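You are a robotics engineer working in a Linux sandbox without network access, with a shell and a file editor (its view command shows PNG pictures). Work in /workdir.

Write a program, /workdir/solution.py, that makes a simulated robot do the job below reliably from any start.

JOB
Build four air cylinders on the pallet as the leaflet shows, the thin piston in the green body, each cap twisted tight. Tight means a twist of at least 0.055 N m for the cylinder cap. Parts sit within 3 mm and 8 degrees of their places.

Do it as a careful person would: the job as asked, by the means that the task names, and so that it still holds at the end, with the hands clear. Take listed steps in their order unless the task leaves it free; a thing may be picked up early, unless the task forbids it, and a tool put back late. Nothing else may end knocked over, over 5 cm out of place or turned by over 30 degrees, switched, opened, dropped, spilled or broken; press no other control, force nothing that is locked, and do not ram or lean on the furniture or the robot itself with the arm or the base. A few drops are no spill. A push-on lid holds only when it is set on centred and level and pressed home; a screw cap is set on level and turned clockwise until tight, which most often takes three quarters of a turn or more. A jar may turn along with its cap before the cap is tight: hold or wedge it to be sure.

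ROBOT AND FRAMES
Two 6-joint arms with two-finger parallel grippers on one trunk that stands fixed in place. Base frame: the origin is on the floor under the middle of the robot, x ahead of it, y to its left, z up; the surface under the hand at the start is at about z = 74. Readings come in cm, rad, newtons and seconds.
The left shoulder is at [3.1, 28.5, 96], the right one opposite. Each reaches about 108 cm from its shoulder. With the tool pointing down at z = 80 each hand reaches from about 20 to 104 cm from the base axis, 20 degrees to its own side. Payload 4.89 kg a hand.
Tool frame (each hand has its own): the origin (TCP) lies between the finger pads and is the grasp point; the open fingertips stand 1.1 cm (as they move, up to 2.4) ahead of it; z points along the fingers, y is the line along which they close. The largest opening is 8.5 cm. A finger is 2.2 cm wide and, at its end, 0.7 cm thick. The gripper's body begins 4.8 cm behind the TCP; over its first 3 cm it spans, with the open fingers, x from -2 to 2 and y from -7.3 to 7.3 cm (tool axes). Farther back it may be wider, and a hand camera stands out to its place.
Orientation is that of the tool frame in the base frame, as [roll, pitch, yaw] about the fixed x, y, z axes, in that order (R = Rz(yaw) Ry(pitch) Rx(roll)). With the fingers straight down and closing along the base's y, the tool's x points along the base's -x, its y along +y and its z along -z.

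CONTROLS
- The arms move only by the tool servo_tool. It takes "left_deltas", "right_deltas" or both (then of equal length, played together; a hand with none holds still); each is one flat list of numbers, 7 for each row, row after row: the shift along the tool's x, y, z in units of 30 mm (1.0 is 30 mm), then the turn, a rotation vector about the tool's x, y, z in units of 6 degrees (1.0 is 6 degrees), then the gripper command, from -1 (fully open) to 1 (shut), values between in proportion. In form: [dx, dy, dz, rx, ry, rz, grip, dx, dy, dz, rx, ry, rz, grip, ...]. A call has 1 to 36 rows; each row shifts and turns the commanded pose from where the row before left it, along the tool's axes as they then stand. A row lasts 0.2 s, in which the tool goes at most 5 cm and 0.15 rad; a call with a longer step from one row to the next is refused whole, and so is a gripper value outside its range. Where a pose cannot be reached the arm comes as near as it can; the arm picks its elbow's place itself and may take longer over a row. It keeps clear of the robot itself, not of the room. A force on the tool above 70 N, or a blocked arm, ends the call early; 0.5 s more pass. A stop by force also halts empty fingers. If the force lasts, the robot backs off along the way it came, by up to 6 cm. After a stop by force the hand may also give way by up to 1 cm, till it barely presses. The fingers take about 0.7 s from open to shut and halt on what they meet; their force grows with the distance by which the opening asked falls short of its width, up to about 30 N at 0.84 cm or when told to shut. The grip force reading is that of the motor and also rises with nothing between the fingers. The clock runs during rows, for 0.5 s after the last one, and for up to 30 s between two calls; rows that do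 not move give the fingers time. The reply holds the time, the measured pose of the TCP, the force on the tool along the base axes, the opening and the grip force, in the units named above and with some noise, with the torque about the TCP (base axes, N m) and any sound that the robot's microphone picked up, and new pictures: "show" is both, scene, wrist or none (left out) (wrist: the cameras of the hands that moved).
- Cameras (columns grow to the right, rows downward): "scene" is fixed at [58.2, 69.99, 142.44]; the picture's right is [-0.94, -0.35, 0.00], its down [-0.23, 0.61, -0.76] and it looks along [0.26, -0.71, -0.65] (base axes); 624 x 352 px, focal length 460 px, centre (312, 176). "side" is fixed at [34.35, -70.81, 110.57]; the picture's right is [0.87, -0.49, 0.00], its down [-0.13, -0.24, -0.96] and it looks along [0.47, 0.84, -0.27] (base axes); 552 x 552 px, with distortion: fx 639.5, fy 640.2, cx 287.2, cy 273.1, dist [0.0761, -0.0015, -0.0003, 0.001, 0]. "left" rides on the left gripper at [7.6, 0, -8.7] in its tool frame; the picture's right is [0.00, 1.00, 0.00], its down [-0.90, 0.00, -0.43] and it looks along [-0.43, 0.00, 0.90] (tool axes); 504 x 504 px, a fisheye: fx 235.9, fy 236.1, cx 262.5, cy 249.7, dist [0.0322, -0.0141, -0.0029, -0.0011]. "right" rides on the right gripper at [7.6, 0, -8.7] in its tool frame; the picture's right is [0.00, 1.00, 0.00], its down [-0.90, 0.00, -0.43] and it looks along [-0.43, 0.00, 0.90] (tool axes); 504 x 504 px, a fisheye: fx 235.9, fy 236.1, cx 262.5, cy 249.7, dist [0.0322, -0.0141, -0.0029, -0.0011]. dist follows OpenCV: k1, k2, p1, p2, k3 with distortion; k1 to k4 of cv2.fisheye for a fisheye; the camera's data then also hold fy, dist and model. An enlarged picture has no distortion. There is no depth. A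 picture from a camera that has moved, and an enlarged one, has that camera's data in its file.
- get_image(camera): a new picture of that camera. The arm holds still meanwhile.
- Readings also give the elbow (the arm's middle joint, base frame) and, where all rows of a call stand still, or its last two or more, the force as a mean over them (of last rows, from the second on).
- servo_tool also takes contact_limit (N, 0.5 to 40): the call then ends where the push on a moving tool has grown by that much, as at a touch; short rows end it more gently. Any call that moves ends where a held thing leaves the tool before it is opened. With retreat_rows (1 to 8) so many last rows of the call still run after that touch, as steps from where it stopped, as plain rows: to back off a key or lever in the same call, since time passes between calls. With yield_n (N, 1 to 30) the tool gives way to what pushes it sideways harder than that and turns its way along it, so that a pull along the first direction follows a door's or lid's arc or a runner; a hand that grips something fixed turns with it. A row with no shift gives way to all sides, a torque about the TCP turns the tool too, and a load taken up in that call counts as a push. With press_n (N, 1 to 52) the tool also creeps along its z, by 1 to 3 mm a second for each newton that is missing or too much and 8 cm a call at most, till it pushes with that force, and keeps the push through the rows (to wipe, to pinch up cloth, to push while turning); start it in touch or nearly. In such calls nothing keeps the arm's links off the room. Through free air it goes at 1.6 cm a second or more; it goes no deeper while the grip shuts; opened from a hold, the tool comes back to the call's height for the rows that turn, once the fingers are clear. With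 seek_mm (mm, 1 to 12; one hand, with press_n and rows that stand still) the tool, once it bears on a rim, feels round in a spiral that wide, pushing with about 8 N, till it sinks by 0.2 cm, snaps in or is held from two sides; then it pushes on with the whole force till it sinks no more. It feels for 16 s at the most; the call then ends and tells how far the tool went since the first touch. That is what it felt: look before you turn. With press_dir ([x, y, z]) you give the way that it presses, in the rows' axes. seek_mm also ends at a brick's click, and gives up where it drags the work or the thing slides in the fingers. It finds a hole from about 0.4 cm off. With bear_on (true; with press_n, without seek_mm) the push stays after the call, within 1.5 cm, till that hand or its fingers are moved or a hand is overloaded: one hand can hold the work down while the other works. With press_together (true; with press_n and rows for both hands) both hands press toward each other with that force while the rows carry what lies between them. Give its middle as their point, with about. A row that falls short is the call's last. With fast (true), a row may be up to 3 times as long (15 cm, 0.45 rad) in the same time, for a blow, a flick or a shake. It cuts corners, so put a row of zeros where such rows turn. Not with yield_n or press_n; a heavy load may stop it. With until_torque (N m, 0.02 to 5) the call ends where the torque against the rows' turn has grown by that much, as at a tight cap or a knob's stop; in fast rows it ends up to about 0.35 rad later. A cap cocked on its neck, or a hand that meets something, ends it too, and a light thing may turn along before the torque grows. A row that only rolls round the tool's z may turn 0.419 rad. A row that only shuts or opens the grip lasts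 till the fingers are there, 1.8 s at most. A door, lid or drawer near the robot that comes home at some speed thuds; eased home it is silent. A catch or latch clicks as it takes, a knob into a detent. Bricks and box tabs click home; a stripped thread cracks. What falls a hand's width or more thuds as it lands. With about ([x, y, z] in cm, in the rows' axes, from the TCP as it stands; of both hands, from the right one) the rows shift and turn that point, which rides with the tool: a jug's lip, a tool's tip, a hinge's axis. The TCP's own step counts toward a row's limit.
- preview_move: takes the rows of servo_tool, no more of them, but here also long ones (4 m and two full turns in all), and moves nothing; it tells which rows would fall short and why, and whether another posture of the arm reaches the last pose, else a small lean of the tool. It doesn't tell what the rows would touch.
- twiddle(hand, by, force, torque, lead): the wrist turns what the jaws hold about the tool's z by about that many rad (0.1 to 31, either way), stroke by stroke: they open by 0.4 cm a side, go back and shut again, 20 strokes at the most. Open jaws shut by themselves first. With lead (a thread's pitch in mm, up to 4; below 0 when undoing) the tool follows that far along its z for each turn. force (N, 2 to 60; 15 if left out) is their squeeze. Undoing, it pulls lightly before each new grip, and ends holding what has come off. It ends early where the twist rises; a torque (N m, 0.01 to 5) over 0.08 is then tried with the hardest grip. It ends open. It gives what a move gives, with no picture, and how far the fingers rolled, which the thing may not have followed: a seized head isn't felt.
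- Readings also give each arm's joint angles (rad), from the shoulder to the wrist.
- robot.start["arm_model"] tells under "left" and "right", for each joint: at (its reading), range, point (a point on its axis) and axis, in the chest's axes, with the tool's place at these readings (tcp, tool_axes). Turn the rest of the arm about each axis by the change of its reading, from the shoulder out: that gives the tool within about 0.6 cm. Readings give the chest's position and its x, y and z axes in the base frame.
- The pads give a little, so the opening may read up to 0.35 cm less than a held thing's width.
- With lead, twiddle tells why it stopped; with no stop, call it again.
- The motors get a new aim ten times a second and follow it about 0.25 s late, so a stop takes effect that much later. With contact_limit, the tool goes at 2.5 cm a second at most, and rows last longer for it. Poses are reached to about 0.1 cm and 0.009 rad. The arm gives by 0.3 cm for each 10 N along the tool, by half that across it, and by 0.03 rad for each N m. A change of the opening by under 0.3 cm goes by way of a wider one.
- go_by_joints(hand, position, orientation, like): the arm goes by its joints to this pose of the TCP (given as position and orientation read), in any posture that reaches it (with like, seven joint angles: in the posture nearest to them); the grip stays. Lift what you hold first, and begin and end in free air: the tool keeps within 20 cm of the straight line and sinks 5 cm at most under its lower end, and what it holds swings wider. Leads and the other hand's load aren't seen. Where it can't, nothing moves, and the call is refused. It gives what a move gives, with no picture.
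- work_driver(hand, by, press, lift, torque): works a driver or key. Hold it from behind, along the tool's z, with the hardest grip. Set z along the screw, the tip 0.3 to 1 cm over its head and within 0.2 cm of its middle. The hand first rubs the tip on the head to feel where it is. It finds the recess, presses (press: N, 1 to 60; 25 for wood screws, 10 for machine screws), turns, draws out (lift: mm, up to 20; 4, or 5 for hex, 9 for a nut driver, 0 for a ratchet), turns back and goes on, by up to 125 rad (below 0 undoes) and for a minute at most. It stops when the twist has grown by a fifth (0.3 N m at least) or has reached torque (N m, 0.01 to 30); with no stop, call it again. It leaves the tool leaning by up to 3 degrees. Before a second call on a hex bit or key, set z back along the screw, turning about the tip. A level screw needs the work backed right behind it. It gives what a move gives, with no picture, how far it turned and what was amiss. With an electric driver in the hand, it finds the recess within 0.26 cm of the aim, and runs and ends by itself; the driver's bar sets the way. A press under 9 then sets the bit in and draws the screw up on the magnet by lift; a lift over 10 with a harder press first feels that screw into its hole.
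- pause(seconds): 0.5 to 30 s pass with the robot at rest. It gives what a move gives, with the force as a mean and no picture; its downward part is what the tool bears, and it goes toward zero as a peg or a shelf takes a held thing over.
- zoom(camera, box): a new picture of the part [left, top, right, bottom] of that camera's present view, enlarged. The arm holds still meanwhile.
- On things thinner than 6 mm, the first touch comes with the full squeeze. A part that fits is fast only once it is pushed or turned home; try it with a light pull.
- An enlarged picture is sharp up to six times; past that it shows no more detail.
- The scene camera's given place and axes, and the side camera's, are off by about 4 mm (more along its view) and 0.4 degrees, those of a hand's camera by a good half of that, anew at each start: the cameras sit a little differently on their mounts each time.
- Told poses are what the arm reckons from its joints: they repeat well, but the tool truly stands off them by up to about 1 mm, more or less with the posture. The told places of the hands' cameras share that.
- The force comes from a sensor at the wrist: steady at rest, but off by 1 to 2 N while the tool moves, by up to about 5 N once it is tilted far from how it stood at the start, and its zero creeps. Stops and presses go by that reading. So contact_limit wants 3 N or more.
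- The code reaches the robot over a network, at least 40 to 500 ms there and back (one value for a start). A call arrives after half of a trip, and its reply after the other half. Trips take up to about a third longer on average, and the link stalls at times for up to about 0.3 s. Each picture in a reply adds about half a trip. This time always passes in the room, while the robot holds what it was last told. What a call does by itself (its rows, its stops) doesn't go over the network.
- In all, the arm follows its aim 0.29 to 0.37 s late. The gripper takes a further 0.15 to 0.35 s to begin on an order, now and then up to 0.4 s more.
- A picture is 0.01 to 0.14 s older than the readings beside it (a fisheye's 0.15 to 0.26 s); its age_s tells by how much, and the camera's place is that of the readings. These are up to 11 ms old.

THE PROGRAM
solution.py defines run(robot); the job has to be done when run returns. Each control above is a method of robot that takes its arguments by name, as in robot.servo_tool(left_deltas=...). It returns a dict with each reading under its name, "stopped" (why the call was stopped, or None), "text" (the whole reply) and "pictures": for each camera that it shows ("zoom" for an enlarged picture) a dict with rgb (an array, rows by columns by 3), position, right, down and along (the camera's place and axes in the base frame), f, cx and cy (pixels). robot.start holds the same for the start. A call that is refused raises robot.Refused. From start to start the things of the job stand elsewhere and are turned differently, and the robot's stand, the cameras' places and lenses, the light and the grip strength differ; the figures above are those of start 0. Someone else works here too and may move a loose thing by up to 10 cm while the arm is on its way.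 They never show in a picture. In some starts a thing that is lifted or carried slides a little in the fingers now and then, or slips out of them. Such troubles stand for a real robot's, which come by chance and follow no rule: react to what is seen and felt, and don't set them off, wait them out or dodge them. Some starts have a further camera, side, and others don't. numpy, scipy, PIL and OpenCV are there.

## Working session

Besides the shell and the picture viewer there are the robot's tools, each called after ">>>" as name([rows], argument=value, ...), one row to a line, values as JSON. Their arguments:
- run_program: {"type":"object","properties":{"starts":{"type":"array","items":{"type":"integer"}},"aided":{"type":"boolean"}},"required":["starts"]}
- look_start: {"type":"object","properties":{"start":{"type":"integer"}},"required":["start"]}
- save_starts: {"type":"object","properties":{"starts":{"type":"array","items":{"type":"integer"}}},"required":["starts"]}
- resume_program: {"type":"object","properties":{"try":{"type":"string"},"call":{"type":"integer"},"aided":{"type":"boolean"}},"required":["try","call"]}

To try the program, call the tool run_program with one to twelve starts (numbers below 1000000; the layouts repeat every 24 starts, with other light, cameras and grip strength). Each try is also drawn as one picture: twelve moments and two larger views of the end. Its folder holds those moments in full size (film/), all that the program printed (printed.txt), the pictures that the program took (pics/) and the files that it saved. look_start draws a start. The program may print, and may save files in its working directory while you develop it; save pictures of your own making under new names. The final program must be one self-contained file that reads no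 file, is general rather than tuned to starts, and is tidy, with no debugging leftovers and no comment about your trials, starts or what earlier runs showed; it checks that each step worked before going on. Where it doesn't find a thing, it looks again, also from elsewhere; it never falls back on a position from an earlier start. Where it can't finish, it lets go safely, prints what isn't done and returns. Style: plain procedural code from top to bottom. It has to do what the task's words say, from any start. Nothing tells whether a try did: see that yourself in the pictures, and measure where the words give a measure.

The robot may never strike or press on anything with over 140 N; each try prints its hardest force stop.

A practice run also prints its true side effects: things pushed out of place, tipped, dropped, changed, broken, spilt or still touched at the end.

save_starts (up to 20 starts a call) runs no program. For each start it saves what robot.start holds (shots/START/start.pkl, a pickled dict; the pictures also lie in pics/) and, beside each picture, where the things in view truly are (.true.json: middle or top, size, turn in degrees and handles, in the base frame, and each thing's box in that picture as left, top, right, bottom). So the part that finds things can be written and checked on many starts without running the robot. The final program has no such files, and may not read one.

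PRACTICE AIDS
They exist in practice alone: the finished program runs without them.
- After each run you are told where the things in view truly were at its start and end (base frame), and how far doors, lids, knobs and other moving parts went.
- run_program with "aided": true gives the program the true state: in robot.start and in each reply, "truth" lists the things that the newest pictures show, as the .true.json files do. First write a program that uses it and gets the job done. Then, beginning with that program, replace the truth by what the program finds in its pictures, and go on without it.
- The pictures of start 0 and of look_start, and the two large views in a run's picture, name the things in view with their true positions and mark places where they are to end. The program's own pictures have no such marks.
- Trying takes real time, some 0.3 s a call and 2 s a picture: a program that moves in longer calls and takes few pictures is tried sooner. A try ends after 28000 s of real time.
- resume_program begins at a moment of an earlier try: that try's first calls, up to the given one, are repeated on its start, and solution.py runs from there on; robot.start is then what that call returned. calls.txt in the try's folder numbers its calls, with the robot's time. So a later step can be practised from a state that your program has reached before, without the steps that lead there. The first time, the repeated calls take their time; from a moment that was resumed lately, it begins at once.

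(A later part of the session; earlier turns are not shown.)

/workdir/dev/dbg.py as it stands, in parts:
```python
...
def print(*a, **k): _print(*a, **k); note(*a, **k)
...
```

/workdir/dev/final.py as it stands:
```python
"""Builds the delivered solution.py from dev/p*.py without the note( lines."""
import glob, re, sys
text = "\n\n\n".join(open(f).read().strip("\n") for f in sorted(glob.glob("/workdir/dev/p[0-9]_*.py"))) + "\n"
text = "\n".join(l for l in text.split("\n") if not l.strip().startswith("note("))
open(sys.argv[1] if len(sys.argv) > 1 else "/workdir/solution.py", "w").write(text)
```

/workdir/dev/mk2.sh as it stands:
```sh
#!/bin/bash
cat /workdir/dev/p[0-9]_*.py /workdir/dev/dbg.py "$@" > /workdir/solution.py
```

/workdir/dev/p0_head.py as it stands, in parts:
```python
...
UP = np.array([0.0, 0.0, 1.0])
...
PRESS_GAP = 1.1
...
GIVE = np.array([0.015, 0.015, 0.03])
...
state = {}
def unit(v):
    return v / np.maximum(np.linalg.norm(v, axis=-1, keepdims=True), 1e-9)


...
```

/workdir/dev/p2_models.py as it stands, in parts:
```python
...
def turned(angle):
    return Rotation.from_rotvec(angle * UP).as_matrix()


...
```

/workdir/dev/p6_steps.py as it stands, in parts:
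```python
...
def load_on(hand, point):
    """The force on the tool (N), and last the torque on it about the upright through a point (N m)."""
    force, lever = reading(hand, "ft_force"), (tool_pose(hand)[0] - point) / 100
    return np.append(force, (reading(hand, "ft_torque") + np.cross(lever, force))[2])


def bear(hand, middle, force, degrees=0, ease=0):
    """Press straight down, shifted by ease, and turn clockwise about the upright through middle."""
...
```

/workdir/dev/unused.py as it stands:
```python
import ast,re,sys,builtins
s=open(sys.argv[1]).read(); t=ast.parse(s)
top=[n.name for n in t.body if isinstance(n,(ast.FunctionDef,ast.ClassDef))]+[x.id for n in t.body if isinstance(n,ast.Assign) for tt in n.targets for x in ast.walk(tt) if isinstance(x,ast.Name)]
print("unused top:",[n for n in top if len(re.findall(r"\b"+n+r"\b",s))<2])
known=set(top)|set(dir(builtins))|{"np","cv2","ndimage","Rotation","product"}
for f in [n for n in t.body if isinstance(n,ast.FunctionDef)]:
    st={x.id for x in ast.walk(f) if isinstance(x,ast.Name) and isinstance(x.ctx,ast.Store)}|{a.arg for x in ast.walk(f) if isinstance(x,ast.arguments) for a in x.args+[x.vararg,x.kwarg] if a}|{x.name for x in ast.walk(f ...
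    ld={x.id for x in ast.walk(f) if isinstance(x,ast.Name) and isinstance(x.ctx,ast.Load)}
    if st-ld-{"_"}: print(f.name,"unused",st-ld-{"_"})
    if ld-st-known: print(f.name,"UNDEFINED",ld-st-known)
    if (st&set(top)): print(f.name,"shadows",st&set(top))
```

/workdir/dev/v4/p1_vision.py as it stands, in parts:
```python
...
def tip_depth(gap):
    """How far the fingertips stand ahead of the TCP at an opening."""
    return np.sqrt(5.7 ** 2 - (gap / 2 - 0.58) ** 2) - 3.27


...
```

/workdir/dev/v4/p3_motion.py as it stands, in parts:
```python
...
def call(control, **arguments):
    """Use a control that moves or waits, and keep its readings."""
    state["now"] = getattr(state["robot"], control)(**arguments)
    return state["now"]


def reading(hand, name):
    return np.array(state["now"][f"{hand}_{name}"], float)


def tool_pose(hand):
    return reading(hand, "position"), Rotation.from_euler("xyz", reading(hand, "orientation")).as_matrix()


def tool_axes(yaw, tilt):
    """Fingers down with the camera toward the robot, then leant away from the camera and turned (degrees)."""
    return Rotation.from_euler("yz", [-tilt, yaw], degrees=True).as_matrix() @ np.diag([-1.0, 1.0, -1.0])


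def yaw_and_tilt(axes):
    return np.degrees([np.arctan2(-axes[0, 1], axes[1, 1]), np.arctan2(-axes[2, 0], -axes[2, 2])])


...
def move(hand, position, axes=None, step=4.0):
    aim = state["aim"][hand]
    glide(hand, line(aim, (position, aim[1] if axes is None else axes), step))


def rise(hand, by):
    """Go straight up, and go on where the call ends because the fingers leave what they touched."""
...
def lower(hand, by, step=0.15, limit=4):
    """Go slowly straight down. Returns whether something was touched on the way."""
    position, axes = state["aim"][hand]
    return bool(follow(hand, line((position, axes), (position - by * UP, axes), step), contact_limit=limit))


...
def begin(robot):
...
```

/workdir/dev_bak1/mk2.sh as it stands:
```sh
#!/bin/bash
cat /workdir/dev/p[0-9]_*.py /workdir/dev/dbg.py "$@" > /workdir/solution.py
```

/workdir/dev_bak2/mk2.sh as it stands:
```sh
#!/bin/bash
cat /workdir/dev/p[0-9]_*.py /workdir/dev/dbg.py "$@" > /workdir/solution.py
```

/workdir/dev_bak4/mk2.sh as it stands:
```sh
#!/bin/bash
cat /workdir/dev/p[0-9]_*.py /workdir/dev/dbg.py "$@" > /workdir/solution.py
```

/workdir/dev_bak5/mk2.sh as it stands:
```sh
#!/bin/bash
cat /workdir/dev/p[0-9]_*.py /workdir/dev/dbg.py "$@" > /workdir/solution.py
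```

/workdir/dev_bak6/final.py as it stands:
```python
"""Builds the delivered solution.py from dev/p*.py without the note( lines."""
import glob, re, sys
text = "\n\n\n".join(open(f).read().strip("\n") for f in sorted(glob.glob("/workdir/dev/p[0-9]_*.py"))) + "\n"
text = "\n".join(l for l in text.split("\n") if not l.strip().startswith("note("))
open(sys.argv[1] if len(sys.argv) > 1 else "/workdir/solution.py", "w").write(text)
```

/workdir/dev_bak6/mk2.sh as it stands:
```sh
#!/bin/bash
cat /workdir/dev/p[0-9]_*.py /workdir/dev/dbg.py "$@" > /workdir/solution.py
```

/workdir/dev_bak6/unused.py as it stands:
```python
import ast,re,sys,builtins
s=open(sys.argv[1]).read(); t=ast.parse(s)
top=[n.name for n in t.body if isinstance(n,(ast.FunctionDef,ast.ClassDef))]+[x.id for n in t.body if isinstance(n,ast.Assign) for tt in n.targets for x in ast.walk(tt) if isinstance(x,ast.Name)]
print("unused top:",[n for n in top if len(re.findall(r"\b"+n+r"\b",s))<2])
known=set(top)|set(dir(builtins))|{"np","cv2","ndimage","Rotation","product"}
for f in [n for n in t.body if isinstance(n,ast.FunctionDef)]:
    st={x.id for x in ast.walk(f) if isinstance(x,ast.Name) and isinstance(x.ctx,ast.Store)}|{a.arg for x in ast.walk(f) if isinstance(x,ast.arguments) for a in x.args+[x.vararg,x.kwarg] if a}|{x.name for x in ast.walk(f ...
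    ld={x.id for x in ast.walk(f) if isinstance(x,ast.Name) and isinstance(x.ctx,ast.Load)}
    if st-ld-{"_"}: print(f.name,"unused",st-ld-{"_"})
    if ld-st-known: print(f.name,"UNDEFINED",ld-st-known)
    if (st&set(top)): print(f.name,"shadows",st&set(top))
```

```bash
cd /workdir && cat > dev/e33.py <<'EOF'


VARIANTS = [(0, 60), (-0.45, 60), (0, 40), (-0.45, 40), (-0.3, 55), (-0.6, 55), (0, 55), (-0.45, 55)]


def run(robot):
    begin(robot)
    hand = state["hand"] = "right"
    state["grip"][hand] = float(1 - 2 * PRESS_GAP / 8.5)
    p0, axes0 = tool_pose(hand)
    top = p0 + axes0 @ [1.1, 0, tip_depth(PRESS_GAP)] - 0.7 * UP
    T = robot.get_image(camera=hand)["truth"]
    near = lambda n: min([t for t in T if n in t["name"]], key=lambda t: np.linalg.norm(t["centre"] - top))
    shift = top[:2] - near("cap")["centre"][:2]
    print("top", top, shift)
    for off, yaw in VARIANTS:
        top, axes0, before = np.array([*(near("cap")["centre"][:2] + shift), top[2]]), tool_axes(yaw, 15), [near(n)["yaw"] for n in ("cap", "body")]
        move(hand, top + 0.7 * UP + off * unit(axes0[:, 0] * [1, 1, 0]) - axes0 @ [1.1, 0, tip_depth(PRESS_GAP)], axes0, step=1.5)
        zero = np.mean([load_on(hand, top) for _ in range(3) if call("pause", seconds=0.5)], axis=0)
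        lower(hand, 1.2)
        level, out = tool_pose(hand)[0][2], []
        for force, degrees in ((18, 0), (33, 0), (46, 0), (46, 35)) + ((46, 7),) * 3:
            bear(hand, top, force, degrees, GIVE[0] * (load_on(hand, top) - zero)[:3] * [1, 1, 0])
            L = load_on(hand, top) - zero
            f = turned(np.radians(yaw_and_tilt(tool_pose(hand)[1])[0])).T @ L[:3]
            out.append("%.0f,%.0f/%.2f/%.1f" % (*f[:2], L[3], reading(hand, "finger_gap")))
            if tool_pose(hand)[0][2] < level - 0.3:
                break
        rise(hand, 2)
        T = robot.get_image(camera=hand)["truth"]
        print(off, yaw, " ".join(out[2:]), near("cap")["centre"], np.subtract(before, [near(n)["yaw"] for n in ("cap", "body")]) % 360)
        if near("cap")["centre"][2] > 80.15:
            break
EOF
dev/mk2.sh dev/e33.py
```

```text
(no output)
```

>>> resume_program(try="061_start306", call=533, aided=true)

```text
start 306: the program ran to its end; ended at 1431 s after 122 calls; force stops 0; side effects: none; picture: runs/062_start306/film.png
truly, at the start (base frame, cm): assembly pallet middle [88.0, 1.9, 76.0], turned 4.0 degrees; wide-bore cylinder body middle [107.2, 20.6, 75.2], turned 70.0 degrees; wide piston middle [78.1, 10.0, 75.0], turned 125.0 degrees; coil spring middle [92.1, -32.2, 74.7], turned -10.0 degrees; narrow-bore cylinder body middle [73.3, 25.0, 75.1], turned -159.0 degrees; thin piston middle [86.0, -11.8, 75.0], turned 43.0 degrees; wide-bore cylinder body middle [88.7, 19.0, 75.2], turned -166.0 degrees; wide piston middle [73.6, 4.1, 75.0], turned 109.0 degrees; coil spring middle [90.1, -15.9, 74.7], turned -91.0 degrees; wide-bore cylinder body middle [82.3, 17.1, 75.2], turned -173.0 degrees; wide piston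 middle [69.4, 7.8, 75.0], turned 139.0 degrees; coil spring middle [71.3, -20.2, 74.7], turned 50.0 degrees; cylinder cap middle [88.2, -21.6, 74.4], turned -170.0 degrees; cylinder cap middle [81.7, -21.7, 74.4], turned -2.0 degrees; cylinder cap middle [76.3, -28.7, 74.4], turned -125.0 degrees; cylinder cap middle [78.0, -14.8, 74.4], turned 53.0 degrees
truly, at the end (base frame, cm): assembly pallet middle [88.8, 2.6, 76.0], turned 7.0 degrees; wide-bore cylinder body middle [86.3, -3.5, 78.7], turned 102.0 degrees; coil spring middle [86.4, -3.4, 78.9], turned -9.0 degrees; narrow-bore cylinder body middle [84.9, 7.9, 78.6], turned 160.0 degrees; thin piston middle [85.0, 7.9, 78.8], turned -37.0 degrees; wide-bore cylinder body middle [92.9, -2.7, 78.7], turned -142.0 degrees; wide piston middle [86.3, -3.5, 78.8], turned 110.0 degrees; wide-bore cylinder body middle [91.4, 8.7, 78.7], turned 142.0 degrees; cylinder cap middle [84.9, 7.9, 79.7], turned 138.0 degrees; cylinder cap middle [92.9, -2.7, 80.0], turned 61.0 degrees; cylinder cap middle [76.3, -28.7, 74.4], turned -125.0 degrees; cylinder cap middle [91.4, 8.7, 80.0], turned 8.0 degrees; cylinder leaflet middle [109.2, -6.5, 87.3], turned -91.0 degrees; filter bowl middle [88.5, -39.0, 78.1], turned -90.0 degrees; baffle nut middle [79.5, -35.5, 74.5], turned -90.0 degrees; hex key set middle [72.5, 72.0, 91.4], turned -90.0 degrees
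top [92.319 -2.64  80.338] [ 0.019 -0.04 ]
0 60 -8,3/0.02/1.1 -3,-0/0.11/1.1 -3,0/0.10/1.2 -2,1/0.10/1.2 -1,2/0.04/1.2 [92.3, -2.7, 80.0] [33. 31.]
-0.45 60 -8,2/-0.01/1.1 -3,3/0.10/1.2 -2,3/0.03/1.2 -2,3/0.10/1.2 -2,3/0.10/1.2 [92.4, -2.7, 80.0] [48. 49.]
0 40 -7,1/0.00/1.1 -4,2/0.15/1.1 -5,1/0.13/1.2 -6,1/0.11/1.2 -4,0/0.06/1.1 [92.5, -2.7, 80.0] [34. 33.]
-0.45 40 -3,-0/0.02/1.2 1,5/0.03/1.3 1,5/0.15/1.2 0,5/0.15/1.3 -0,4/0.14/1.3 [92.6, -2.6, 80.0] [35. 35.]
-0.3 55 -8,2/-0.03/1.2 -2,3/0.03/1.1 -2,2/0.03/1.1 -2,4/0.06/1.2 -1,3/0.06/1.2 [92.7, -2.6, 80.0] [30. 31.]
-0.6 55 1,3/0.02/1.4 5,5/0.09/1.3 6,5/0.11/1.3 7,4/0.02/1.3 [92.7, -2.8, 80.0] [28. 28.]
0 55 -7,3/-0.00/1.2 -5,2/0.07/1.0 -6,2/0.09/1.0 -6,0/0.11/1.0 -6,0/0.07/1.1 [92.8, -2.7, 80.0] [27. 26.]
-0.45 55 -5,2/-0.02/1.1 -0,3/0.09/1.1 0,2/0.09/1.1 1,4/0.16/1.2 -0,4/0.11/1.2 [92.9, -2.7, 80.0] [35. 35.]
```

```bash
cd /workdir && python3 dev/final.py && awk 'length>120' solution.py && python3 dev/unused.py solution.py; python3 -m py_compile solution.py && cp solution.py dev/final_v5.txt && diff dev/final_v4.txt solution.py; grep -n "note(\|truth\|pickle\|open(" solution.py; wc -l solution.py
```

```text
unused top: ['run']
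finger_model unused {'eye'}
body_edges unused {'eye'}
spring_edges unused {'kind'}
cap_edges unused {'kind', 'eye'}
part_model unused {'view'}
top_model unused {'view'}
outline_model unused {'view'}
pocket_model unused {'view', 'eye'}
pallet_model unused {'view', 'eye'}
31c31,32
<          "spring": (1.45, 0.735, "red")}
---
>          "spring": (1.45, 0.735, "red"), "capped green body": (2.69, 2.0, "yellow"),
>          "capped orange body": (2.93, 2.0, "yellow"), "capped silver body": (2.93, 2.0, "yellow")}
286a288,293
> def capped_edges(kind, eye):
>     top, radius, colour = PARTS[kind]
>     return [ring(colour, radius, top - 0.04, 1, eye, -1, 108), ring(colour, radius, top - 0.41, 1, eye, 1, 108),
>             ring(colour, 0.5, top - 0.02, -1, count=36), ring(PARTS[kind.split(" ", 1)[1]][2], radius, 0.03, 1, eye, 1)]
> 
> 
290c297
<     return lambda view, eye: edges(kind, eye)
---
>     return lambda view, eye: (capped_edges if "capped" in kind else edges)(kind, eye)
938a946,957
> def plan_reseat(part, place):
>     """The best way to take a leaning cylinder and to stand it on a place: (room, hand, grip, yaw, tilt)."""
>     postures, plans = list(product(range(-120, 121, 10), range(0, 36, 5))), []
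>     holds = [tip_pose(grip_height(part["kind"]) * UP, yaw, tilt, 4.0) for yaw, tilt in postures]
>     poses = [(foot + lean @ position + up * UP, lean @ axes) for position, axes in holds
>              for foot, lean in ((part["foot"], part["axes"]), (place, np.eye(3))) for up in (0, HOVER)]
>     for hand in SIDES:
>         rooms = room(hand, poses, hand_spheres(5.2), obstacles(place)).reshape(-1, 4).min(axis=1)
>         plans += [(left, hand, (*pose, 4.0, 5.2), *posture) for left, pose, posture in zip(rooms, poses[::4], postures)]
>     return max(plans, key=lambda plan: min(plan[0], 1.5) - 0.002 * abs(plan[3]) - 0.02 * plan[4])
> 
> 
1321,1327c1340,1341
< def stand_up(part):
<     """Turn a fallen part over in the fingers and set it on the table. Returns it as it then lies."""
<     kind = part["kind"]
<     least, hand, grip, setting = plan_righting(part)
<     if least < LEAST_ROOM:
<         raise Trouble(f"the fallen {kind} cannot be reached")
<     position, axes, width, opening = grip
---
> def take_fallen(hand, part, position, axes, width, opening):
>     """Come down on a part that leans or lies, and take it."""
1335c1349
<         raise Trouble(f"the hand touched something on its way to the {kind}")
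---
>         raise Trouble(f"the hand touched something on its way to the {part['kind']}")
1337a1352,1360
> 
> 
> def stand_up(part):
>     """Turn a fallen part over in the fingers and set it on the table. Returns it as it then lies."""
>     kind = part["kind"]
>     least, hand, grip, setting = plan_righting(part)
>     if least < LEAST_ROOM:
>         raise Trouble(f"the fallen {kind} cannot be reached")
>     take_fallen(hand, part, *grip)
1343a1367,1384
> def reseat(pocket):
>     """Lift a capped cylinder that leans on the rim of its pocket, and set it back in."""
>     kind, place = "capped " + pocket["wanted"][0], foot_in(pocket, 0)
>     view = look(hover(mouth_of(pocket), 8.5), mouth_of(pocket), 4.5)
>     fits = [fit_part([view], kind, place, lean, 1.5, (1, 1, 0.5, 0.15, 0.15))
>             for lean in Rotation.from_rotvec(grid(0.1, 0.45, 0.45, 0)).as_matrix()]
>     foot, axes, share = max(fits, key=lambda fit: fit[2])
>     if share < 0.6 or axes[2, 2] > np.cos(0.05):
>         raise Trouble(f"the {kind} is not seen leaning in its pocket")
>     part, empty = {"kind": kind, "foot": foot, "axes": axes}, {**pocket, "wanted": (kind,), "contents": []}
>     least, hand, grip, yaw, tilt = plan_reseat(part, place)
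>     if least < LEAST_ROOM:
>         raise Trouble(f"the {kind} cannot be reached")
>     take_fallen(hand, part, *grip)
>     insert(hand, empty, yaw, tilt)
>     pocket["place"] = empty["place"]
> 
> 
1389c1430,1432
<         raise Trouble("the cap is not seen in its place")
---
>         else:
>             reseat(pocket)
>         raise Trouble("the cap was not in its place")
1559 solution.py
```

>>> run_program(starts=[312,313,314,315,316,317,318,319,320,321,322,323])

```text
start 312: the program ran to its end; ended at 955 s after 416 calls; force stops 0; side effects: none; picture: runs/063_start312/film.png
truly, at the start (base frame, cm): assembly pallet middle [86.1, 4.3, 76.0], turned -3.0 degrees; wide-bore cylinder body middle [79.8, 21.0, 75.2], turned -180.0 degrees; wide piston middle [76.0, -0.9, 75.0], turned 28.0 degrees; coil spring middle [75.0, -6.6, 74.7], turned -164.0 degrees; narrow-bore cylinder body middle [70.8, 21.3, 75.1], turned -1.0 degrees; thin piston middle [99.0, 27.4, 75.0], turned 6.0 degrees; coil spring middle [90.8, 18.0, 74.7], turned -93.0 degrees; wide-bore cylinder body middle [69.5, 8.5, 75.2], turned 21.0 degrees; wide piston middle [72.8, 31.3, 75.0], turned 113.0 degrees; coil spring middle [75.3, 13.1, 74.7], turned 69.0 degrees; wide-bore cylinder body middle [88.8, 27.5, 75.2], turned -82.0 degrees; wide piston middle [68.5, 26.4, 75.0], turned -11.0 degrees; coil spring middle [71.4, -5.9, 74.7], turned 150.0 degrees; cylinder cap middle [83.8, -9.9, 74.4], turned 140.0 degrees; cylinder cap middle [77.1, -21.1, 74.4], turned -144.0 degrees; cylinder cap middle [69.1, -12.8, 74.4], turned 57.0 degrees
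truly, at the end (base frame, cm): assembly pallet middle [86.2, 4.3, 76.0], turned -4.0 degrees; wide-bore cylinder body middle [82.5, -1.2, 78.7], turned 161.0 degrees; wide piston middle [89.1, -1.7, 78.8], turned 17.0 degrees; coil spring middle [89.1, -1.7, 78.9], turned 165.0 degrees; narrow-bore cylinder body middle [83.3, 10.3, 78.6], turned -31.0 degrees; thin piston middle [83.3, 10.3, 78.8], turned 7.0 degrees; wide-bore cylinder body middle [89.1, -1.7, 78.7], turned -4.0 degrees; wide piston middle [89.8, 9.9, 78.8], turned 48.0 degrees; coil spring middle [89.8, 9.9, 78.9], turned 47.0 degrees; wide-bore cylinder body middle [89.8, 9.9, 78.7], turned -106.0 degrees; wide piston middle [82.4, -1.2, 78.8], turned -20.0 degrees; coil spring middle [82.4, -1.3, 78.9], turned 128.0 degrees; cylinder cap middle [83.3, 10.3, 79.7], turned 54.0 degrees; cylinder cap middle [82.5, -1.2, 80.0], turned 156.0 degrees; cylinder cap middle [89.8, 9.9, 80.0], turned -7.0 degrees; cylinder cap middle [89.1, -1.7, 80.0], turned -104.0 degrees
Cylinder 1 (orange body): done.
Cylinder 2 (silver body): done.
Cylinder 3 (green body): done.
Cylinder 4 (orange body): done.

start 313: the program ran to its end; ended at 827 s after 452 calls; force stops 0; side effects: none; picture: runs/063_start313/film.png
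truly, at the start (base frame, cm): assembly pallet middle [85.7, 10.6, 76.0], turned -3.0 degrees; wide-bore cylinder body middle [75.2, 32.5, 75.2], turned -64.0 degrees; wide piston middle [85.9, 31.2, 75.0], turned -42.0 degrees; coil spring middle [67.6, 13.2, 74.7], turned 140.0 degrees; narrow-bore cylinder body middle [93.5, 33.9, 75.1], turned 77.0 degrees; thin piston middle [63.6, 14.1, 75.0], turned -126.0 degrees; coil spring middle [91.7, -10.4, 74.7], turned 96.0 degrees; wide-bore cylinder body middle [81.6, 24.6, 75.2], turned 54.0 degrees; wide piston middle [65.1, 3.0, 75.0], turned 25.0 degrees; coil spring middle [68.5, 25.6, 74.7], turned 67.0 degrees; wide-bore cylinder body middle [67.1, 35.1, 75.2], turned -53.0 degrees; wide piston middle [73.3, 5.9, 75.0], turned 46.0 degrees; coil spring middle [83.5, -11.1, 74.7], turned 8.0 degrees; cylinder cap middle [73.6, 25.6, 74.4], turned 82.0 degrees; cylinder cap middle [70.2, -7.0, 74.4], turned -175.0 degrees; cylinder cap middle [88.2, -17.9, 74.4], turned -131.0 degrees
truly, at the end (base frame, cm): assembly pallet middle [85.7, 10.6, 76.0], turned -3.0 degrees; wide-bore cylinder body middle [82.1, 4.9, 78.7], turned -116.0 degrees; wide piston middle [89.3, 16.2, 78.8], turned -81.0 degrees; coil spring middle [89.3, 16.1, 78.9], turned 102.0 degrees; narrow-bore cylinder body middle [82.7, 16.5, 78.6], turned 53.0 degrees; thin piston middle [82.7, 16.5, 78.8], turned -169.0 degrees; coil spring middle [82.2, 4.9, 78.9], turned 48.0 degrees; wide-bore cylinder body middle [88.7, 4.7, 78.7], turned 45.0 degrees; wide piston middle [88.7, 4.6, 78.8], turned -1.0 degrees; coil spring middle [82.7, 16.5, 78.9], turned 21.0 degrees; wide-bore cylinder body middle [89.3, 16.1, 78.7], turned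 -97.0 degrees; wide piston middle [82.1, 5.0, 78.8], turned -20.0 degrees; coil spring middle [88.7, 4.7, 78.9], turned -34.0 degrees; cylinder cap middle [82.7, 16.5, 79.7], turned 12.0 degrees; cylinder cap middle [89.3, 16.1, 80.0], turned 116.0 degrees; cylinder cap middle [88.7, 4.7, 80.0], turned -166.0 degrees
Trouble: the left hand did not arrive (stopped in row 10 (left hand): the held thing left the tool; the commanded pose is now the measured one).
Cylinder 1 (orange body): done.
Cylinder 2 (silver body): done.
Cylinder 3 (green body): done.
Cylinder 4 (orange body): done.

start 314: the program ran to its end; ended at 814 s after 414 calls; force stops 0; side effects: none; picture: runs/063_start314/film.png
truly, at the start (base frame, cm): assembly pallet middle [80.6, 13.6, 76.0], turned 3.0 degrees; wide-bore cylinder body middle [69.5, 33.7, 75.2], turned 104.0 degrees; wide piston middle [83.9, 32.2, 75.0], turned 144.0 degrees; coil spring middle [64.4, 4.6, 74.7], turned -112.0 degrees; narrow-bore cylinder body middle [78.3, 32.1, 75.1], turned -61.0 degrees; thin piston middle [71.0, 22.1, 75.0], turned -83.0 degrees; coil spring middle [70.0, 12.6, 74.7], turned -34.0 degrees; wide-bore cylinder body middle [65.3, 22.0, 75.2], turned -36.0 degrees; wide piston middle [78.3, 41.2, 75.0], turned 141.0 degrees; coil spring middle [69.8, 1.5, 74.7], turned -129.0 degrees; wide-bore cylinder body middle [63.3, 35.5, 75.2], turned -82.0 degrees; wide piston middle [67.4, 8.3, 75.0], turned 108.0 degrees; coil spring middle [62.3, 14.9, 74.7], turned 66.0 degrees; cylinder cap middle [67.9, -4.4, 74.4], turned -3.0 degrees; cylinder cap middle [85.1, -7.2, 74.4], turned 101.0 degrees; cylinder cap middle [75.6, -4.1, 74.4], turned -94.0 degrees
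truly, at the end (base frame, cm): assembly pallet middle [80.7, 13.7, 76.0], turned 1.0 degrees; wide-bore cylinder body middle [77.4, 7.8, 78.7], turned 60.0 degrees; wide piston middle [84.0, 8.0, 78.8], turned 91.0 degrees; coil spring middle [84.0, 8.1, 78.9], turned -163.0 degrees; narrow-bore cylinder body middle [77.2, 19.3, 78.6], turned -120.0 degrees; thin piston middle [77.2, 19.4, 78.8], turned -129.0 degrees; coil spring middle [77.2, 19.3, 78.9], turned -92.0 degrees; wide-bore cylinder body middle [84.0, 8.0, 78.7], turned -89.0 degrees; wide piston middle [83.8, 19.3, 78.8], turned 52.0 degrees; coil spring middle [77.6, 7.8, 78.9], turned -168.0 degrees; wide-bore cylinder body middle [83.9, 19.4, 78.7], turned -123.0 degrees; wide piston middle [77.5, 7.8, 78.8], turned 63.0 degrees; coil spring middle [83.9, 19.3, 78.9], turned 23.0 degrees; cylinder cap middle [77.2, 19.3, 79.7], turned -87.0 degrees; cylinder cap middle [84.0, 8.0, 80.0], turned 29.0 degrees; cylinder cap middle [83.9, 19.4, 80.0], turned -170.0 degrees
Cylinder 1 (orange body): done.
Cylinder 2 (silver body): done.
Cylinder 3 (green body): done.
Cylinder 4 (orange body): done.

start 315: the program ran to its end; ended at 793 s after 436 calls; force stops 0; side effects: none; picture: runs/063_start315/film.png
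truly, at the start (base frame, cm): assembly pallet middle [84.3, 6.5, 76.0], turned -1.0 degrees; wide-bore cylinder body middle [71.6, 31.1, 75.2], turned 124.0 degrees; wide piston middle [65.0, -3.7, 75.0], turned -58.0 degrees; coil spring middle [64.8, 15.2, 74.7], turned 28.0 degrees; narrow-bore cylinder body middle [67.2, 4.6, 75.1], turned -99.0 degrees; thin piston middle [73.7, 37.9, 75.0], turned -68.0 degrees; coil spring middle [72.2, 13.5, 74.7], turned 131.0 degrees; wide-bore cylinder body middle [78.4, 22.4, 75.2], turned 85.0 degrees; wide piston middle [73.6, 5.8, 75.0], turned -121.0 degrees; coil spring middle [71.0, 25.7, 74.7], turned 83.0 degrees; wide-bore cylinder body middle [95.6, 31.3, 75.2], turned 115.0 degrees; wide piston middle [67.9, 10.9, 75.0], turned -97.0 degrees; coil spring middle [70.6, -2.5, 74.7], turned 38.0 degrees; cylinder cap middle [88.9, -20.5, 74.4], turned 2.0 degrees; cylinder cap middle [86.7, -14.0, 74.4], turned 18.0 degrees; cylinder cap middle [76.7, -19.3, 74.4], turned -4.0 degrees
truly, at the end (base frame, cm): assembly pallet middle [84.4, 6.5, 76.0], turned -1.0 degrees; wide-bore cylinder body middle [80.9, 0.8, 78.7], turned 30.0 degrees; wide piston middle [87.5, 0.7, 78.8], turned -107.0 degrees; coil spring middle [87.7, 12.2, 78.9], turned -4.0 degrees; narrow-bore cylinder body middle [81.1, 12.3, 78.6], turned -134.0 degrees; thin piston middle [81.1, 12.3, 78.8], turned -153.0 degrees; coil spring middle [80.8, 0.8, 78.9], turned 97.0 degrees; wide-bore cylinder body middle [87.5, 0.7, 78.7], turned 48.0 degrees; wide piston middle [80.8, 0.8, 78.8], turned -142.0 degrees; coil spring middle [81.2, 12.4, 78.9], turned 45.0 degrees; wide-bore cylinder body middle [87.7, 12.2, 78.7], turned 139.0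 degrees; wide piston middle [87.7, 12.3, 78.8], turned -143.0 degrees; coil spring middle [87.5, 0.6, 78.9], turned -3.0 degrees; cylinder cap middle [87.5, 0.7, 80.0], turned -5.0 degrees; cylinder cap middle [87.7, 12.2, 80.0], turned -24.0 degrees; cylinder cap middle [80.9, 0.8, 80.0], turned 26.0 degrees
Trouble: the orange body is not where it was.
Cylinder 1 (orange body): done.
Cylinder 2 (silver body): done.
Cylinder 3 (green body): done.
Cylinder 4 (orange body): done.

start 316: the program ran to its end; ended at 777 s after 409 calls; force stops 0; side effects: none; picture: runs/063_start316/film.png
truly, at the start (base frame, cm): assembly pallet middle [88.4, 10.4, 76.0], turned -172.0 degrees; wide-bore cylinder body middle [74.3, 21.2, 75.2], turned 97.0 degrees; wide piston middle [76.0, 29.9, 75.0], turned 168.0 degrees; coil spring middle [85.5, -20.7, 74.7], turned 40.0 degrees; narrow-bore cylinder body middle [81.0, 32.4, 75.1], turned 88.0 degrees; thin piston middle [67.8, 3.5, 75.0], turned 21.0 degrees; coil spring middle [88.4, -4.8, 74.7], turned -102.0 degrees; wide-bore cylinder body middle [70.7, 27.9, 75.2], turned -86.0 degrees; wide piston middle [67.2, 20.8, 75.0], turned 107.0 degrees; coil spring middle [94.6, -16.5, 74.7], turned -75.0 degrees; wide-bore cylinder body middle [89.0, 29.1, 75.2], turned -9.0 degrees; wide piston middle [72.3, 5.6, 75.0], turned -89.0 degrees; coil spring middle [78.8, -13.4, 74.7], turned 68.0 degrees; cylinder cap middle [69.5, -25.1, 74.4], turned -177.0 degrees; cylinder cap middle [91.7, -26.7, 74.4], turned -57.0 degrees; cylinder cap middle [81.6, -7.9, 74.4], turned 118.0 degrees
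truly, at the end (base frame, cm): assembly pallet middle [88.5, 10.3, 76.0], turned -173.0 degrees; wide-bore cylinder body middle [85.9, 4.3, 78.7], turned 67.0 degrees; wide piston middle [90.9, 16.4, 78.8], turned 146.0 degrees; coil spring middle [85.9, 4.2, 78.9], turned 3.0 degrees; narrow-bore cylinder body middle [92.4, 5.1, 78.6], turned -5.0 degrees; thin piston middle [92.5, 5.2, 78.8], turned -5.0 degrees; coil spring middle [91.0, 16.4, 78.9], turned -133.0 degrees; wide-bore cylinder body middle [84.4, 15.7, 78.7], turned -121.0 degrees; wide piston middle [84.3, 15.7, 78.8], turned 74.0 degrees; coil spring middle [92.5, 5.1, 78.9], turned -109.0 degrees; wide-bore cylinder body middle [90.9, 16.5, 78.7], turned -41.0 degrees; wide piston middle [85.9, 4.2, 78.8], turned -121.0 degrees; coil spring middle [84.4, 15.8, 78.9], turned 33.0 degrees; cylinder cap middle [92.4, 5.1, 79.7], turned 105.0 degrees; cylinder cap middle [85.9, 4.3, 80.0], turned -29.0 degrees; cylinder cap middle [84.4, 15.7, 80.0], turned 58.0 degrees
Cylinder 1 (orange body): done.
Cylinder 2 (silver body): done.
Cylinder 3 (green body): done.
Cylinder 4 (orange body): done.

start 317: the program ran to its end; ended at 954 s after 439 calls; force stops 0; side effects: none; picture: runs/063_start317/film.png
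truly, at the start (base frame, cm): assembly pallet middle [80.9, 2.9, 76.0], turned 5.0 degrees; wide-bore cylinder body middle [70.4, 19.1, 75.2], turned -63.0 degrees; wide piston middle [80.8, 16.1, 75.0], turned 73.0 degrees; coil spring middle [68.1, -23.4, 74.7], turned 111.0 degrees; narrow-bore cylinder body middle [62.2, 26.2, 75.1], turned -82.0 degrees; thin piston middle [77.6, -12.1, 75.0], turned -112.0 degrees; coil spring middle [69.6, 13.2, 74.7], turned -32.0 degrees; wide-bore cylinder body middle [75.2, 31.0, 75.2], turned 93.0 degrees; wide piston middle [84.4, 26.9, 75.0], turned -3.0 degrees; coil spring middle [60.0, 3.8, 74.7], turned 152.0 degrees; wide-bore cylinder body middle [77.4, 23.6, 75.2], turned 131.0 degrees; wide piston middle [66.0, 33.0, 75.0], turned -137.0 degrees; coil spring middle [71.2, -9.0, 74.7], turned 157.0 degrees; cylinder cap middle [61.8, -11.2, 74.4], turned 119.0 degrees; cylinder cap middle [96.8, -24.2, 74.4], turned 53.0 degrees; cylinder cap middle [63.4, 19.9, 74.4], turned -171.0 degrees
truly, at the end (base frame, cm): assembly pallet middle [81.0, 2.9, 76.0], turned 5.0 degrees; wide-bore cylinder body middle [78.2, -3.1, 78.7], turned -102.0 degrees; wide piston middle [78.2, -3.2, 78.8], turned 72.0 degrees; coil spring middle [78.1, -3.2, 78.9], turned 126.0 degrees; narrow-bore cylinder body middle [77.2, 8.3, 78.6], turned -101.0 degrees; thin piston middle [77.1, 8.3, 78.8], turned -153.0 degrees; coil spring middle [83.8, 8.9, 78.9], turned -72.0 degrees; wide-bore cylinder body middle [84.7, -2.6, 78.7], turned 1.0 degrees; wide piston middle [84.8, -2.5, 78.8], turned -52.0 degrees; coil spring middle [77.2, 8.3, 78.9], turned 104.0 degrees; wide-bore cylinder body middle [83.7, 8.9, 78.7], turned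 71.0 degrees; wide piston middle [83.7, 9.0, 78.8], turned 128.0 degrees; coil spring middle [84.8, -2.6, 78.9], turned 106.0 degrees; cylinder cap middle [77.2, 8.3, 79.7], turned 49.0 degrees; cylinder cap middle [78.2, -3.1, 80.0], turned 39.0 degrees; cylinder cap middle [83.7, 8.9, 80.0], turned 126.0 degrees
Trouble: the orange body is not where it was.
Cylinder 1 (orange body): done.
Cylinder 2 (silver body): done.
Cylinder 3 (green body): done.
Cylinder 4 (orange body): done.

start 318: the program ran to its end; ended at 834 s after 441 calls; force stops 0; side effects: none; picture: runs/063_start318/film.png
truly, at the start (base frame, cm): assembly pallet middle [84.3, 17.1, 76.0], turned -4.0 degrees; wide-bore cylinder body middle [67.8, 16.4, 75.2], turned -62.0 degrees; wide piston middle [70.7, 29.0, 75.0], turned 85.0 degrees; coil spring middle [67.0, 8.4, 74.7], turned 40.0 degrees; narrow-bore cylinder body middle [84.5, 43.0, 75.1], turned 98.0 degrees; thin piston middle [86.2, 29.0, 75.0], turned -109.0 degrees; coil spring middle [90.9, -11.7, 74.7], turned -78.0 degrees; wide-bore cylinder body middle [76.7, 35.7, 75.2], turned 77.0 degrees; wide piston middle [102.0, 34.4, 75.0], turned -71.0 degrees; coil spring middle [74.1, 10.8, 74.7], turned -65.0 degrees; wide-bore cylinder body middle [72.9, 45.1, 75.2], turned 25.0 degrees; wide piston middle [71.7, -3.0, 75.0], turned 163.0 degrees; coil spring middle [73.8, 21.9, 74.7], turned 93.0 degrees; cylinder cap middle [72.6, 2.7, 74.4], turned 93.0 degrees; cylinder cap middle [77.4, -4.8, 74.4], turned 130.0 degrees; cylinder cap middle [83.2, 3.5, 74.4], turned -37.0 degrees
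truly, at the end (base frame, cm): assembly pallet middle [84.4, 17.0, 76.0], turned -4.0 degrees; wide-bore cylinder body middle [80.6, 11.5, 78.7], turned -100.0 degrees; wide piston middle [80.6, 11.5, 78.8], turned 40.0 degrees; coil spring middle [80.6, 11.6, 78.9], turned 1.0 degrees; narrow-bore cylinder body middle [81.4, 23.0, 78.6], turned 62.0 degrees; thin piston middle [81.4, 23.0, 78.8], turned 145.0 degrees; coil spring middle [87.3, 11.1, 78.9], turned -37.0 degrees; wide-bore cylinder body middle [87.2, 11.1, 78.7], turned 45.0 degrees; wide piston middle [88.0, 22.5, 78.8], turned -70.0 degrees; coil spring middle [88.0, 22.5, 78.9], turned -121.0 degrees; wide-bore cylinder body middle [88.0, 22.5, 78.7], turned -34.0 degrees; wide piston middle [87.2, 11.0, 78.8], turned 138.0 degrees; coil spring middle [81.4, 23.0, 78.9], turned 60.0 degrees; cylinder cap middle [88.0, 22.5, 80.0], turned 10.0 degrees; cylinder cap middle [80.6, 11.5, 80.0], turned 67.0 degrees; cylinder cap middle [81.4, 23.0, 79.7], turned -163.0 degrees
Trouble: the silver body is not where it was.
Cylinder 1 (orange body): done.
Cylinder 2 (silver body): done.
Cylinder 3 (green body): done.
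Cylinder 4 (orange body): done.

start 319: the program ran to its end; ended at 972 s after 506 calls; force stops 0; side effects: none; picture: runs/063_start319/film.png
truly, at the start (base frame, cm): assembly pallet middle [88.5, 8.0, 76.0], turned 0.0 degrees; wide-bore cylinder body middle [80.5, 34.7, 75.2], turned 126.0 degrees; wide piston middle [70.5, 2.2, 75.0], turned -132.0 degrees; coil spring middle [75.0, 3.5, 74.7], turned -7.0 degrees; narrow-bore cylinder body middle [92.0, 32.7, 75.1], turned -21.0 degrees; thin piston middle [82.0, -3.8, 75.0], turned -152.0 degrees; coil spring middle [74.4, 8.9, 74.7], turned -83.0 degrees; wide-bore cylinder body middle [81.1, 23.1, 75.2], turned -107.0 degrees; wide piston middle [91.4, 24.0, 75.0], turned -17.0 degrees; coil spring middle [92.6, -15.9, 74.7], turned 159.0 degrees; wide-bore cylinder body middle [72.3, 31.6, 75.2], turned -149.0 degrees; wide piston middle [79.7, 10.9, 75.0], turned -18.0 degrees; coil spring middle [78.9, 5.7, 74.7], turned 76.0 degrees; cylinder cap middle [86.9, -13.7, 74.4], turned -131.0 degrees; cylinder cap middle [72.6, -6.6, 74.4], turned 10.0 degrees; cylinder cap middle [92.0, -4.8, 74.4], turned -106.0 degrees
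truly, at the end (base frame, cm): assembly pallet middle [88.8, 7.7, 76.0], turned -1.0 degrees; wide-bore cylinder body middle [92.2, 13.3, 78.7], turned 95.0 degrees; wide piston middle [85.5, 2.0, 78.8], turned -150.0 degrees; coil spring middle [92.0, 1.9, 78.9], turned -96.0 degrees; narrow-bore cylinder body middle [85.7, 13.4, 78.6], turned -59.0 degrees; thin piston middle [85.7, 13.3, 78.8], turned 109.0 degrees; coil spring middle [92.1, 13.4, 78.9], turned -111.0 degrees; wide-bore cylinder body middle [92.0, 1.9, 78.7], turned 174.0 degrees; wide piston middle [92.1, 13.3, 78.8], turned -48.0 degrees; coil spring middle [85.5, 2.1, 78.9], turned 154.0 degrees; wide-bore cylinder body middle [85.5, 2.0, 78.7], turned -156.0 degrees; wide piston middle [92.1, 2.0, 78.8], turned -101.0 degrees; coil spring middle [85.7, 13.3, 78.9], turned 42.0 degrees; cylinder cap middle [92.0, 1.9, 80.0], turned 146.0 degrees; cylinder cap middle [85.7, 13.4, 79.7], turned -54.0 degrees; cylinder cap middle [92.2, 13.3, 80.0], turned 139.0 degrees
Trouble: the left hand did not arrive (stopped in row 11 (left hand): the held thing left the tool; the commanded pose is now the measured one).
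Trouble: the cap did not come tight.
Cylinder 1 (orange body): done.
Cylinder 2 (silver body): done.
Cylinder 3 (green body): done.
Cylinder 4 (orange body): done.

start 320: the program ran to its end; ended at 766 s after 415 calls; force stops 0; side effects: none; picture: runs/063_start320/film.png
truly, at the start (base frame, cm): assembly pallet middle [83.5, -2.0, 76.0], turned 0.0 degrees; wide-bore cylinder body middle [80.6, 20.7, 75.2], turned 15.0 degrees; wide piston middle [77.2, 14.1, 75.0], turned 100.0 degrees; coil spring middle [75.0, 10.3, 74.7], turned -23.0 degrees; narrow-bore cylinder body middle [73.3, 25.7, 75.1], turned 116.0 degrees; thin piston middle [64.9, 14.6, 75.0], turned 143.0 degrees; coil spring middle [68.2, 6.7, 74.7], turned 73.0 degrees; wide-bore cylinder body middle [94.0, 23.3, 75.2], turned 49.0 degrees; wide piston middle [73.8, 1.7, 75.0], turned 132.0 degrees; coil spring middle [68.8, -31.1, 74.7], turned -170.0 degrees; wide-bore cylinder body middle [89.9, 15.4, 75.2], turned 19.0 degrees; wide piston middle [64.7, 0.7, 75.0], turned -102.0 degrees; coil spring middle [74.7, -24.5, 74.7], turned -71.0 degrees; cylinder cap middle [69.3, -8.4, 74.4], turned 143.0 degrees; cylinder cap middle [71.8, -16.4, 74.4], turned 29.0 degrees; cylinder cap middle [80.7, -22.9, 74.4], turned 72.0 degrees
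truly, at the end (base frame, cm): assembly pallet middle [83.5, -2.0, 76.0], turned -1.0 degrees; wide-bore cylinder body middle [86.8, 3.7, 78.7], turned -21.0 degrees; wide piston middle [86.7, 3.7, 78.8], turned 53.0 degrees; coil spring middle [86.8, 3.6, 78.9], turned -51.0 degrees; narrow-bore cylinder body middle [80.2, 3.7, 78.6], turned 32.0 degrees; thin piston middle [80.2, 3.7, 78.8], turned 99.0 degrees; coil spring middle [80.2, 3.7, 78.9], turned 30.0 degrees; wide-bore cylinder body middle [86.7, -7.9, 78.7], turned 11.0 degrees; wide piston middle [86.6, -7.9, 78.8], turned 102.0 degrees; coil spring middle [80.1, -7.9, 78.9], turned 154.0 degrees; wide-bore cylinder body middle [80.1, -7.8, 78.7], turned -19.0 degrees; wide piston middle [80.0, -7.8, 78.8], turned -146.0 degrees; coil spring middle [86.5, -7.9, 78.9], turned -115.0 degrees; cylinder cap middle [86.8, 3.7, 80.0], turned 81.0 degrees; cylinder cap middle [86.7, -7.9, 80.0], turned -35.0 degrees; cylinder cap middle [80.1, -7.8, 80.0], turned 9.0 degrees
Cylinder 1 (orange body): done.
Cylinder 2 (silver body): done.
Cylinder 3 (green body): done.
Cylinder 4 (orange body): done.

start 321: the program ran to its end; ended at 722 s after 412 calls; force stops 0; side effects: none; picture: runs/063_start321/film.png
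truly, at the start (base frame, cm): assembly pallet middle [86.1, 15.1, 76.0], turned 1.0 degrees; wide-bore cylinder body middle [74.6, 25.7, 75.2], turned -33.0 degrees; wide piston middle [87.6, 28.4, 75.0], turned -69.0 degrees; coil spring middle [64.8, 1.9, 74.7], turned 123.0 degrees; narrow-bore cylinder body middle [91.4, 38.3, 75.1], turned 118.0 degrees; thin piston middle [69.3, 2.8, 75.0], turned -95.0 degrees; coil spring middle [88.9, -2.6, 74.7], turned 157.0 degrees; wide-bore cylinder body middle [78.9, 39.9, 75.2], turned 59.0 degrees; wide piston middle [85.5, 34.5, 75.0], turned 137.0 degrees; coil spring middle [73.0, 17.3, 74.7], turned 28.0 degrees; wide-bore cylinder body middle [66.2, 23.5, 75.2], turned 180.0 degrees; wide piston middle [66.1, -9.6, 75.0], turned 14.0 degrees; coil spring middle [72.4, -16.2, 74.7], turned -7.0 degrees; cylinder cap middle [72.2, -2.3, 74.4], turned 22.0 degrees; cylinder cap middle [72.8, 10.4, 74.4], turned -93.0 degrees; cylinder cap middle [66.0, 10.5, 74.4], turned 47.0 degrees
truly, at the end (base frame, cm): assembly pallet middle [86.2, 15.0, 76.0], turned 1.0 degrees; wide-bore cylinder body middle [89.3, 20.9, 78.7], turned -70.0 degrees; wide piston middle [89.5, 9.4, 78.8], turned -69.0 degrees; coil spring middle [82.8, 20.7, 78.9], turned 85.0 degrees; narrow-bore cylinder body middle [82.7, 20.7, 78.6], turned 81.0 degrees; thin piston middle [82.7, 20.7, 78.8], turned -131.0 degrees; coil spring middle [89.4, 9.5, 78.9], turned 116.0 degrees; wide-bore cylinder body middle [89.6, 9.4, 78.7], turned 22.0 degrees; wide piston middle [89.3, 20.8, 78.8], turned 107.0 degrees; coil spring middle [89.3, 20.9, 78.9], turned -3.0 degrees; wide-bore cylinder body middle [83.0, 9.2, 78.7], turned 141.0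 degrees; wide piston middle [83.0, 9.2, 78.8], turned -31.0 degrees; coil spring middle [83.0, 9.2, 78.9], turned 28.0 degrees; cylinder cap middle [89.6, 9.4, 80.0], turned -42.0 degrees; cylinder cap middle [82.7, 20.7, 79.7], turned -157.0 degrees; cylinder cap middle [89.3, 20.9, 80.0], turned -16.0 degrees
Cylinder 1 (orange body): done.
Cylinder 2 (silver body): done.
Cylinder 3 (green body): done.
Cylinder 4 (orange body): done.

start 322: the program ran to its end; ended at 1174 s after 497 calls; force stops 0; side effects: none; picture: runs/063_start322/film.png
truly, at the start (base frame, cm): assembly pallet middle [91.4, 9.1, 76.0], turned 179.0 degrees; wide-bore cylinder body middle [75.5, 2.6, 75.2], turned 130.0 degrees; wide piston middle [75.4, -3.6, 75.0], turned 167.0 degrees; coil spring middle [80.3, 18.8, 74.7], turned -126.0 degrees; narrow-bore cylinder body middle [90.3, 26.4, 75.1], turned -17.0 degrees; thin piston middle [73.1, 12.9, 75.0], turned 173.0 degrees; coil spring middle [103.4, -22.5, 74.7], turned 56.0 degrees; wide-bore cylinder body middle [79.1, 30.6, 75.2], turned 8.0 degrees; wide piston middle [95.1, 32.3, 75.0], turned 166.0 degrees; coil spring middle [85.3, 20.5, 74.7], turned 13.0 degrees; wide-bore cylinder body middle [103.7, 29.7, 75.2], turned 55.0 degrees; wide piston middle [88.7, -6.0, 75.0], turned -39.0 degrees; coil spring middle [76.0, -22.2, 74.7], turned -137.0 degrees; cylinder cap middle [79.1, -16.0, 74.4], turned 46.0 degrees; cylinder cap middle [69.5, -12.0, 74.4], turned 19.0 degrees; cylinder cap middle [86.5, -12.3, 74.4], turned -35.0 degrees
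truly, at the end (base frame, cm): assembly pallet middle [91.6, 9.0, 76.0], turned 178.0 degrees; wide-bore cylinder body middle [88.0, 3.4, 78.7], turned 104.0 degrees; wide piston middle [95.0, 14.7, 78.8], turned 130.0 degrees; narrow-bore cylinder body middle [94.7, 3.2, 78.6], turned -135.0 degrees; thin piston middle [94.6, 3.2, 78.8], turned 92.0 degrees; coil spring middle [94.7, 3.3, 78.9], turned -53.0 degrees; wide-bore cylinder body middle [88.4, 14.9, 78.7], turned -78.0 degrees; wide piston middle [88.3, 14.9, 78.8], turned 58.0 degrees; coil spring middle [88.4, 14.8, 78.9], turned 27.0 degrees; wide-bore cylinder body middle [95.0, 14.7, 78.7], turned 41.0 degrees; wide piston middle [88.1, 3.5, 78.8], turned -52.0 degrees; coil spring middle [88.1, 3.4, 78.9], turned -157.0 degrees; cylinder cap middle [88.0, 3.4, 80.0], turned 15.0 degrees; cylinder cap middle [88.4, 14.9, 80.0], turned -59.0 degrees; cylinder cap middle [95.0, 14.7, 80.0], turned -95.0 degrees; cylinder cap middle [94.7, 3.2, 79.7], turned -83.0 degrees
Trouble: the green body is not where it was.
Trouble: the cap did not come tight.
Cylinder 1 (orange body): done.
Cylinder 2 (silver body): done.
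Cylinder 3 (green body): done.
Cylinder 4 (orange body): done.

start 323: the program ran to its end; ended at 1282 s after 611 calls; force stops 0; side effects: none; picture: runs/063_start323/film.png
truly, at the start (base frame, cm): assembly pallet middle [90.7, 4.2, 76.0], turned -2.0 degrees; wide-bore cylinder body middle [87.0, 17.9, 75.2], turned -68.0 degrees; wide piston middle [80.3, 11.0, 75.0], turned -88.0 degrees; coil spring middle [80.1, -13.7, 74.7], turned -55.0 degrees; narrow-bore cylinder body middle [94.8, 30.0, 75.1], turned 45.0 degrees; thin piston middle [76.9, -6.2, 75.0], turned 60.0 degrees; coil spring middle [90.1, -28.9, 74.7], turned 15.0 degrees; wide-bore cylinder body middle [74.4, 18.6, 75.2], turned -36.0 degrees; wide piston middle [81.2, -2.3, 75.0], turned -160.0 degrees; coil spring middle [72.3, 5.2, 74.7], turned 32.0 degrees; wide-bore cylinder body middle [76.9, 28.5, 75.2], turned -56.0 degrees; wide piston middle [93.9, 19.3, 75.0], turned 10.0 degrees; coil spring middle [78.0, -24.1, 74.7], turned -166.0 degrees; cylinder cap middle [71.3, -11.2, 74.4], turned -72.0 degrees; cylinder cap middle [87.2, -23.0, 74.4], turned 14.0 degrees; cylinder cap middle [87.2, -9.4, 74.4], turned 154.0 degrees
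truly, at the end (base frame, cm): assembly pallet middle [91.0, 4.5, 76.0], turned -2.0 degrees; wide-bore cylinder body middle [87.5, -1.1, 78.7], turned -95.0 degrees; wide piston middle [87.5, -1.1, 78.8], turned -113.0 degrees; coil spring middle [94.3, 10.2, 78.9], turned -86.0 degrees; narrow-bore cylinder body middle [87.9, 10.4, 78.6], turned 2.0 degrees; thin piston middle [87.8, 10.5, 78.8], turned 27.0 degrees; coil spring middle [94.0, -1.4, 78.9], turned -28.0 degrees; wide-bore cylinder body middle [94.1, -1.4, 78.7], turned 152.0 degrees; wide piston middle [94.0, -1.4, 78.8], turned 49.0 degrees; coil spring middle [87.8, 10.5, 78.9], turned -9.0 degrees; wide-bore cylinder body middle [94.4, 10.2, 78.7], turned -82.0 degrees; wide piston middle [94.5, 10.2, 78.8], turned -39.0 degrees; coil spring middle [87.5, -1.2, 78.9], turned -153.0 degrees; cylinder cap middle [87.5, -1.1, 80.0], turned -126.0 degrees; cylinder cap middle [94.1, -1.4, 80.0], turned -154.0 degrees; cylinder cap middle [94.4, 10.2, 80.0], turned 43.0 degrees
Trouble: the orange body is not where it was.
Trouble: the cap did not come tight.
Trouble: the cap did not come tight.
Trouble: the cap did not come tight.
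Trouble: the cap did not come tight.
Cylinder 1 (orange body): done.
Cylinder 2 (silver body): done.
Cylinder 3 (green body): done.
Cylinder 4 (orange body): done.
```

```bash
cd /workdir && ls runs/063_start312/film runs/063_start312/pics | head -30; ls runs/063_start312/pics | tail -4; python3 -c "
from PIL import Image
print(Image.open('runs/063_start312/film.png').size)
import glob
for f in sorted(glob.glob('runs/063_start312/film/*'))[-3:]: print(f, Image.open(f).size)"
```

```text
runs/063_start312/film:
00_0s.png
01_39s.png
02_85s.png
03_128s.png
04_181s.png
05_231s.png
06_329s.png
07_410s.png
08_561s.png
09_769s.png
10_854s.png
11_955s.png

runs/063_start312/pics:
000_left.json
000_left.png
000_right.json
000_right.png
000_scene.json
000_scene.png
000_side.json
000_side.png
001_left.json
001_left.png
002_right.json
002_right.png
006_zoom.json
006_zoom.png
008_zoom.json
451_zoom.json
451_zoom.png
467_zoom.json
467_zoom.png
(1280, 1000)
runs/063_start312/film/09_769s.png (640, 400)
runs/063_start312/film/10_854s.png (640, 400)
runs/063_start312/film/11_955s.png (640, 400)
```

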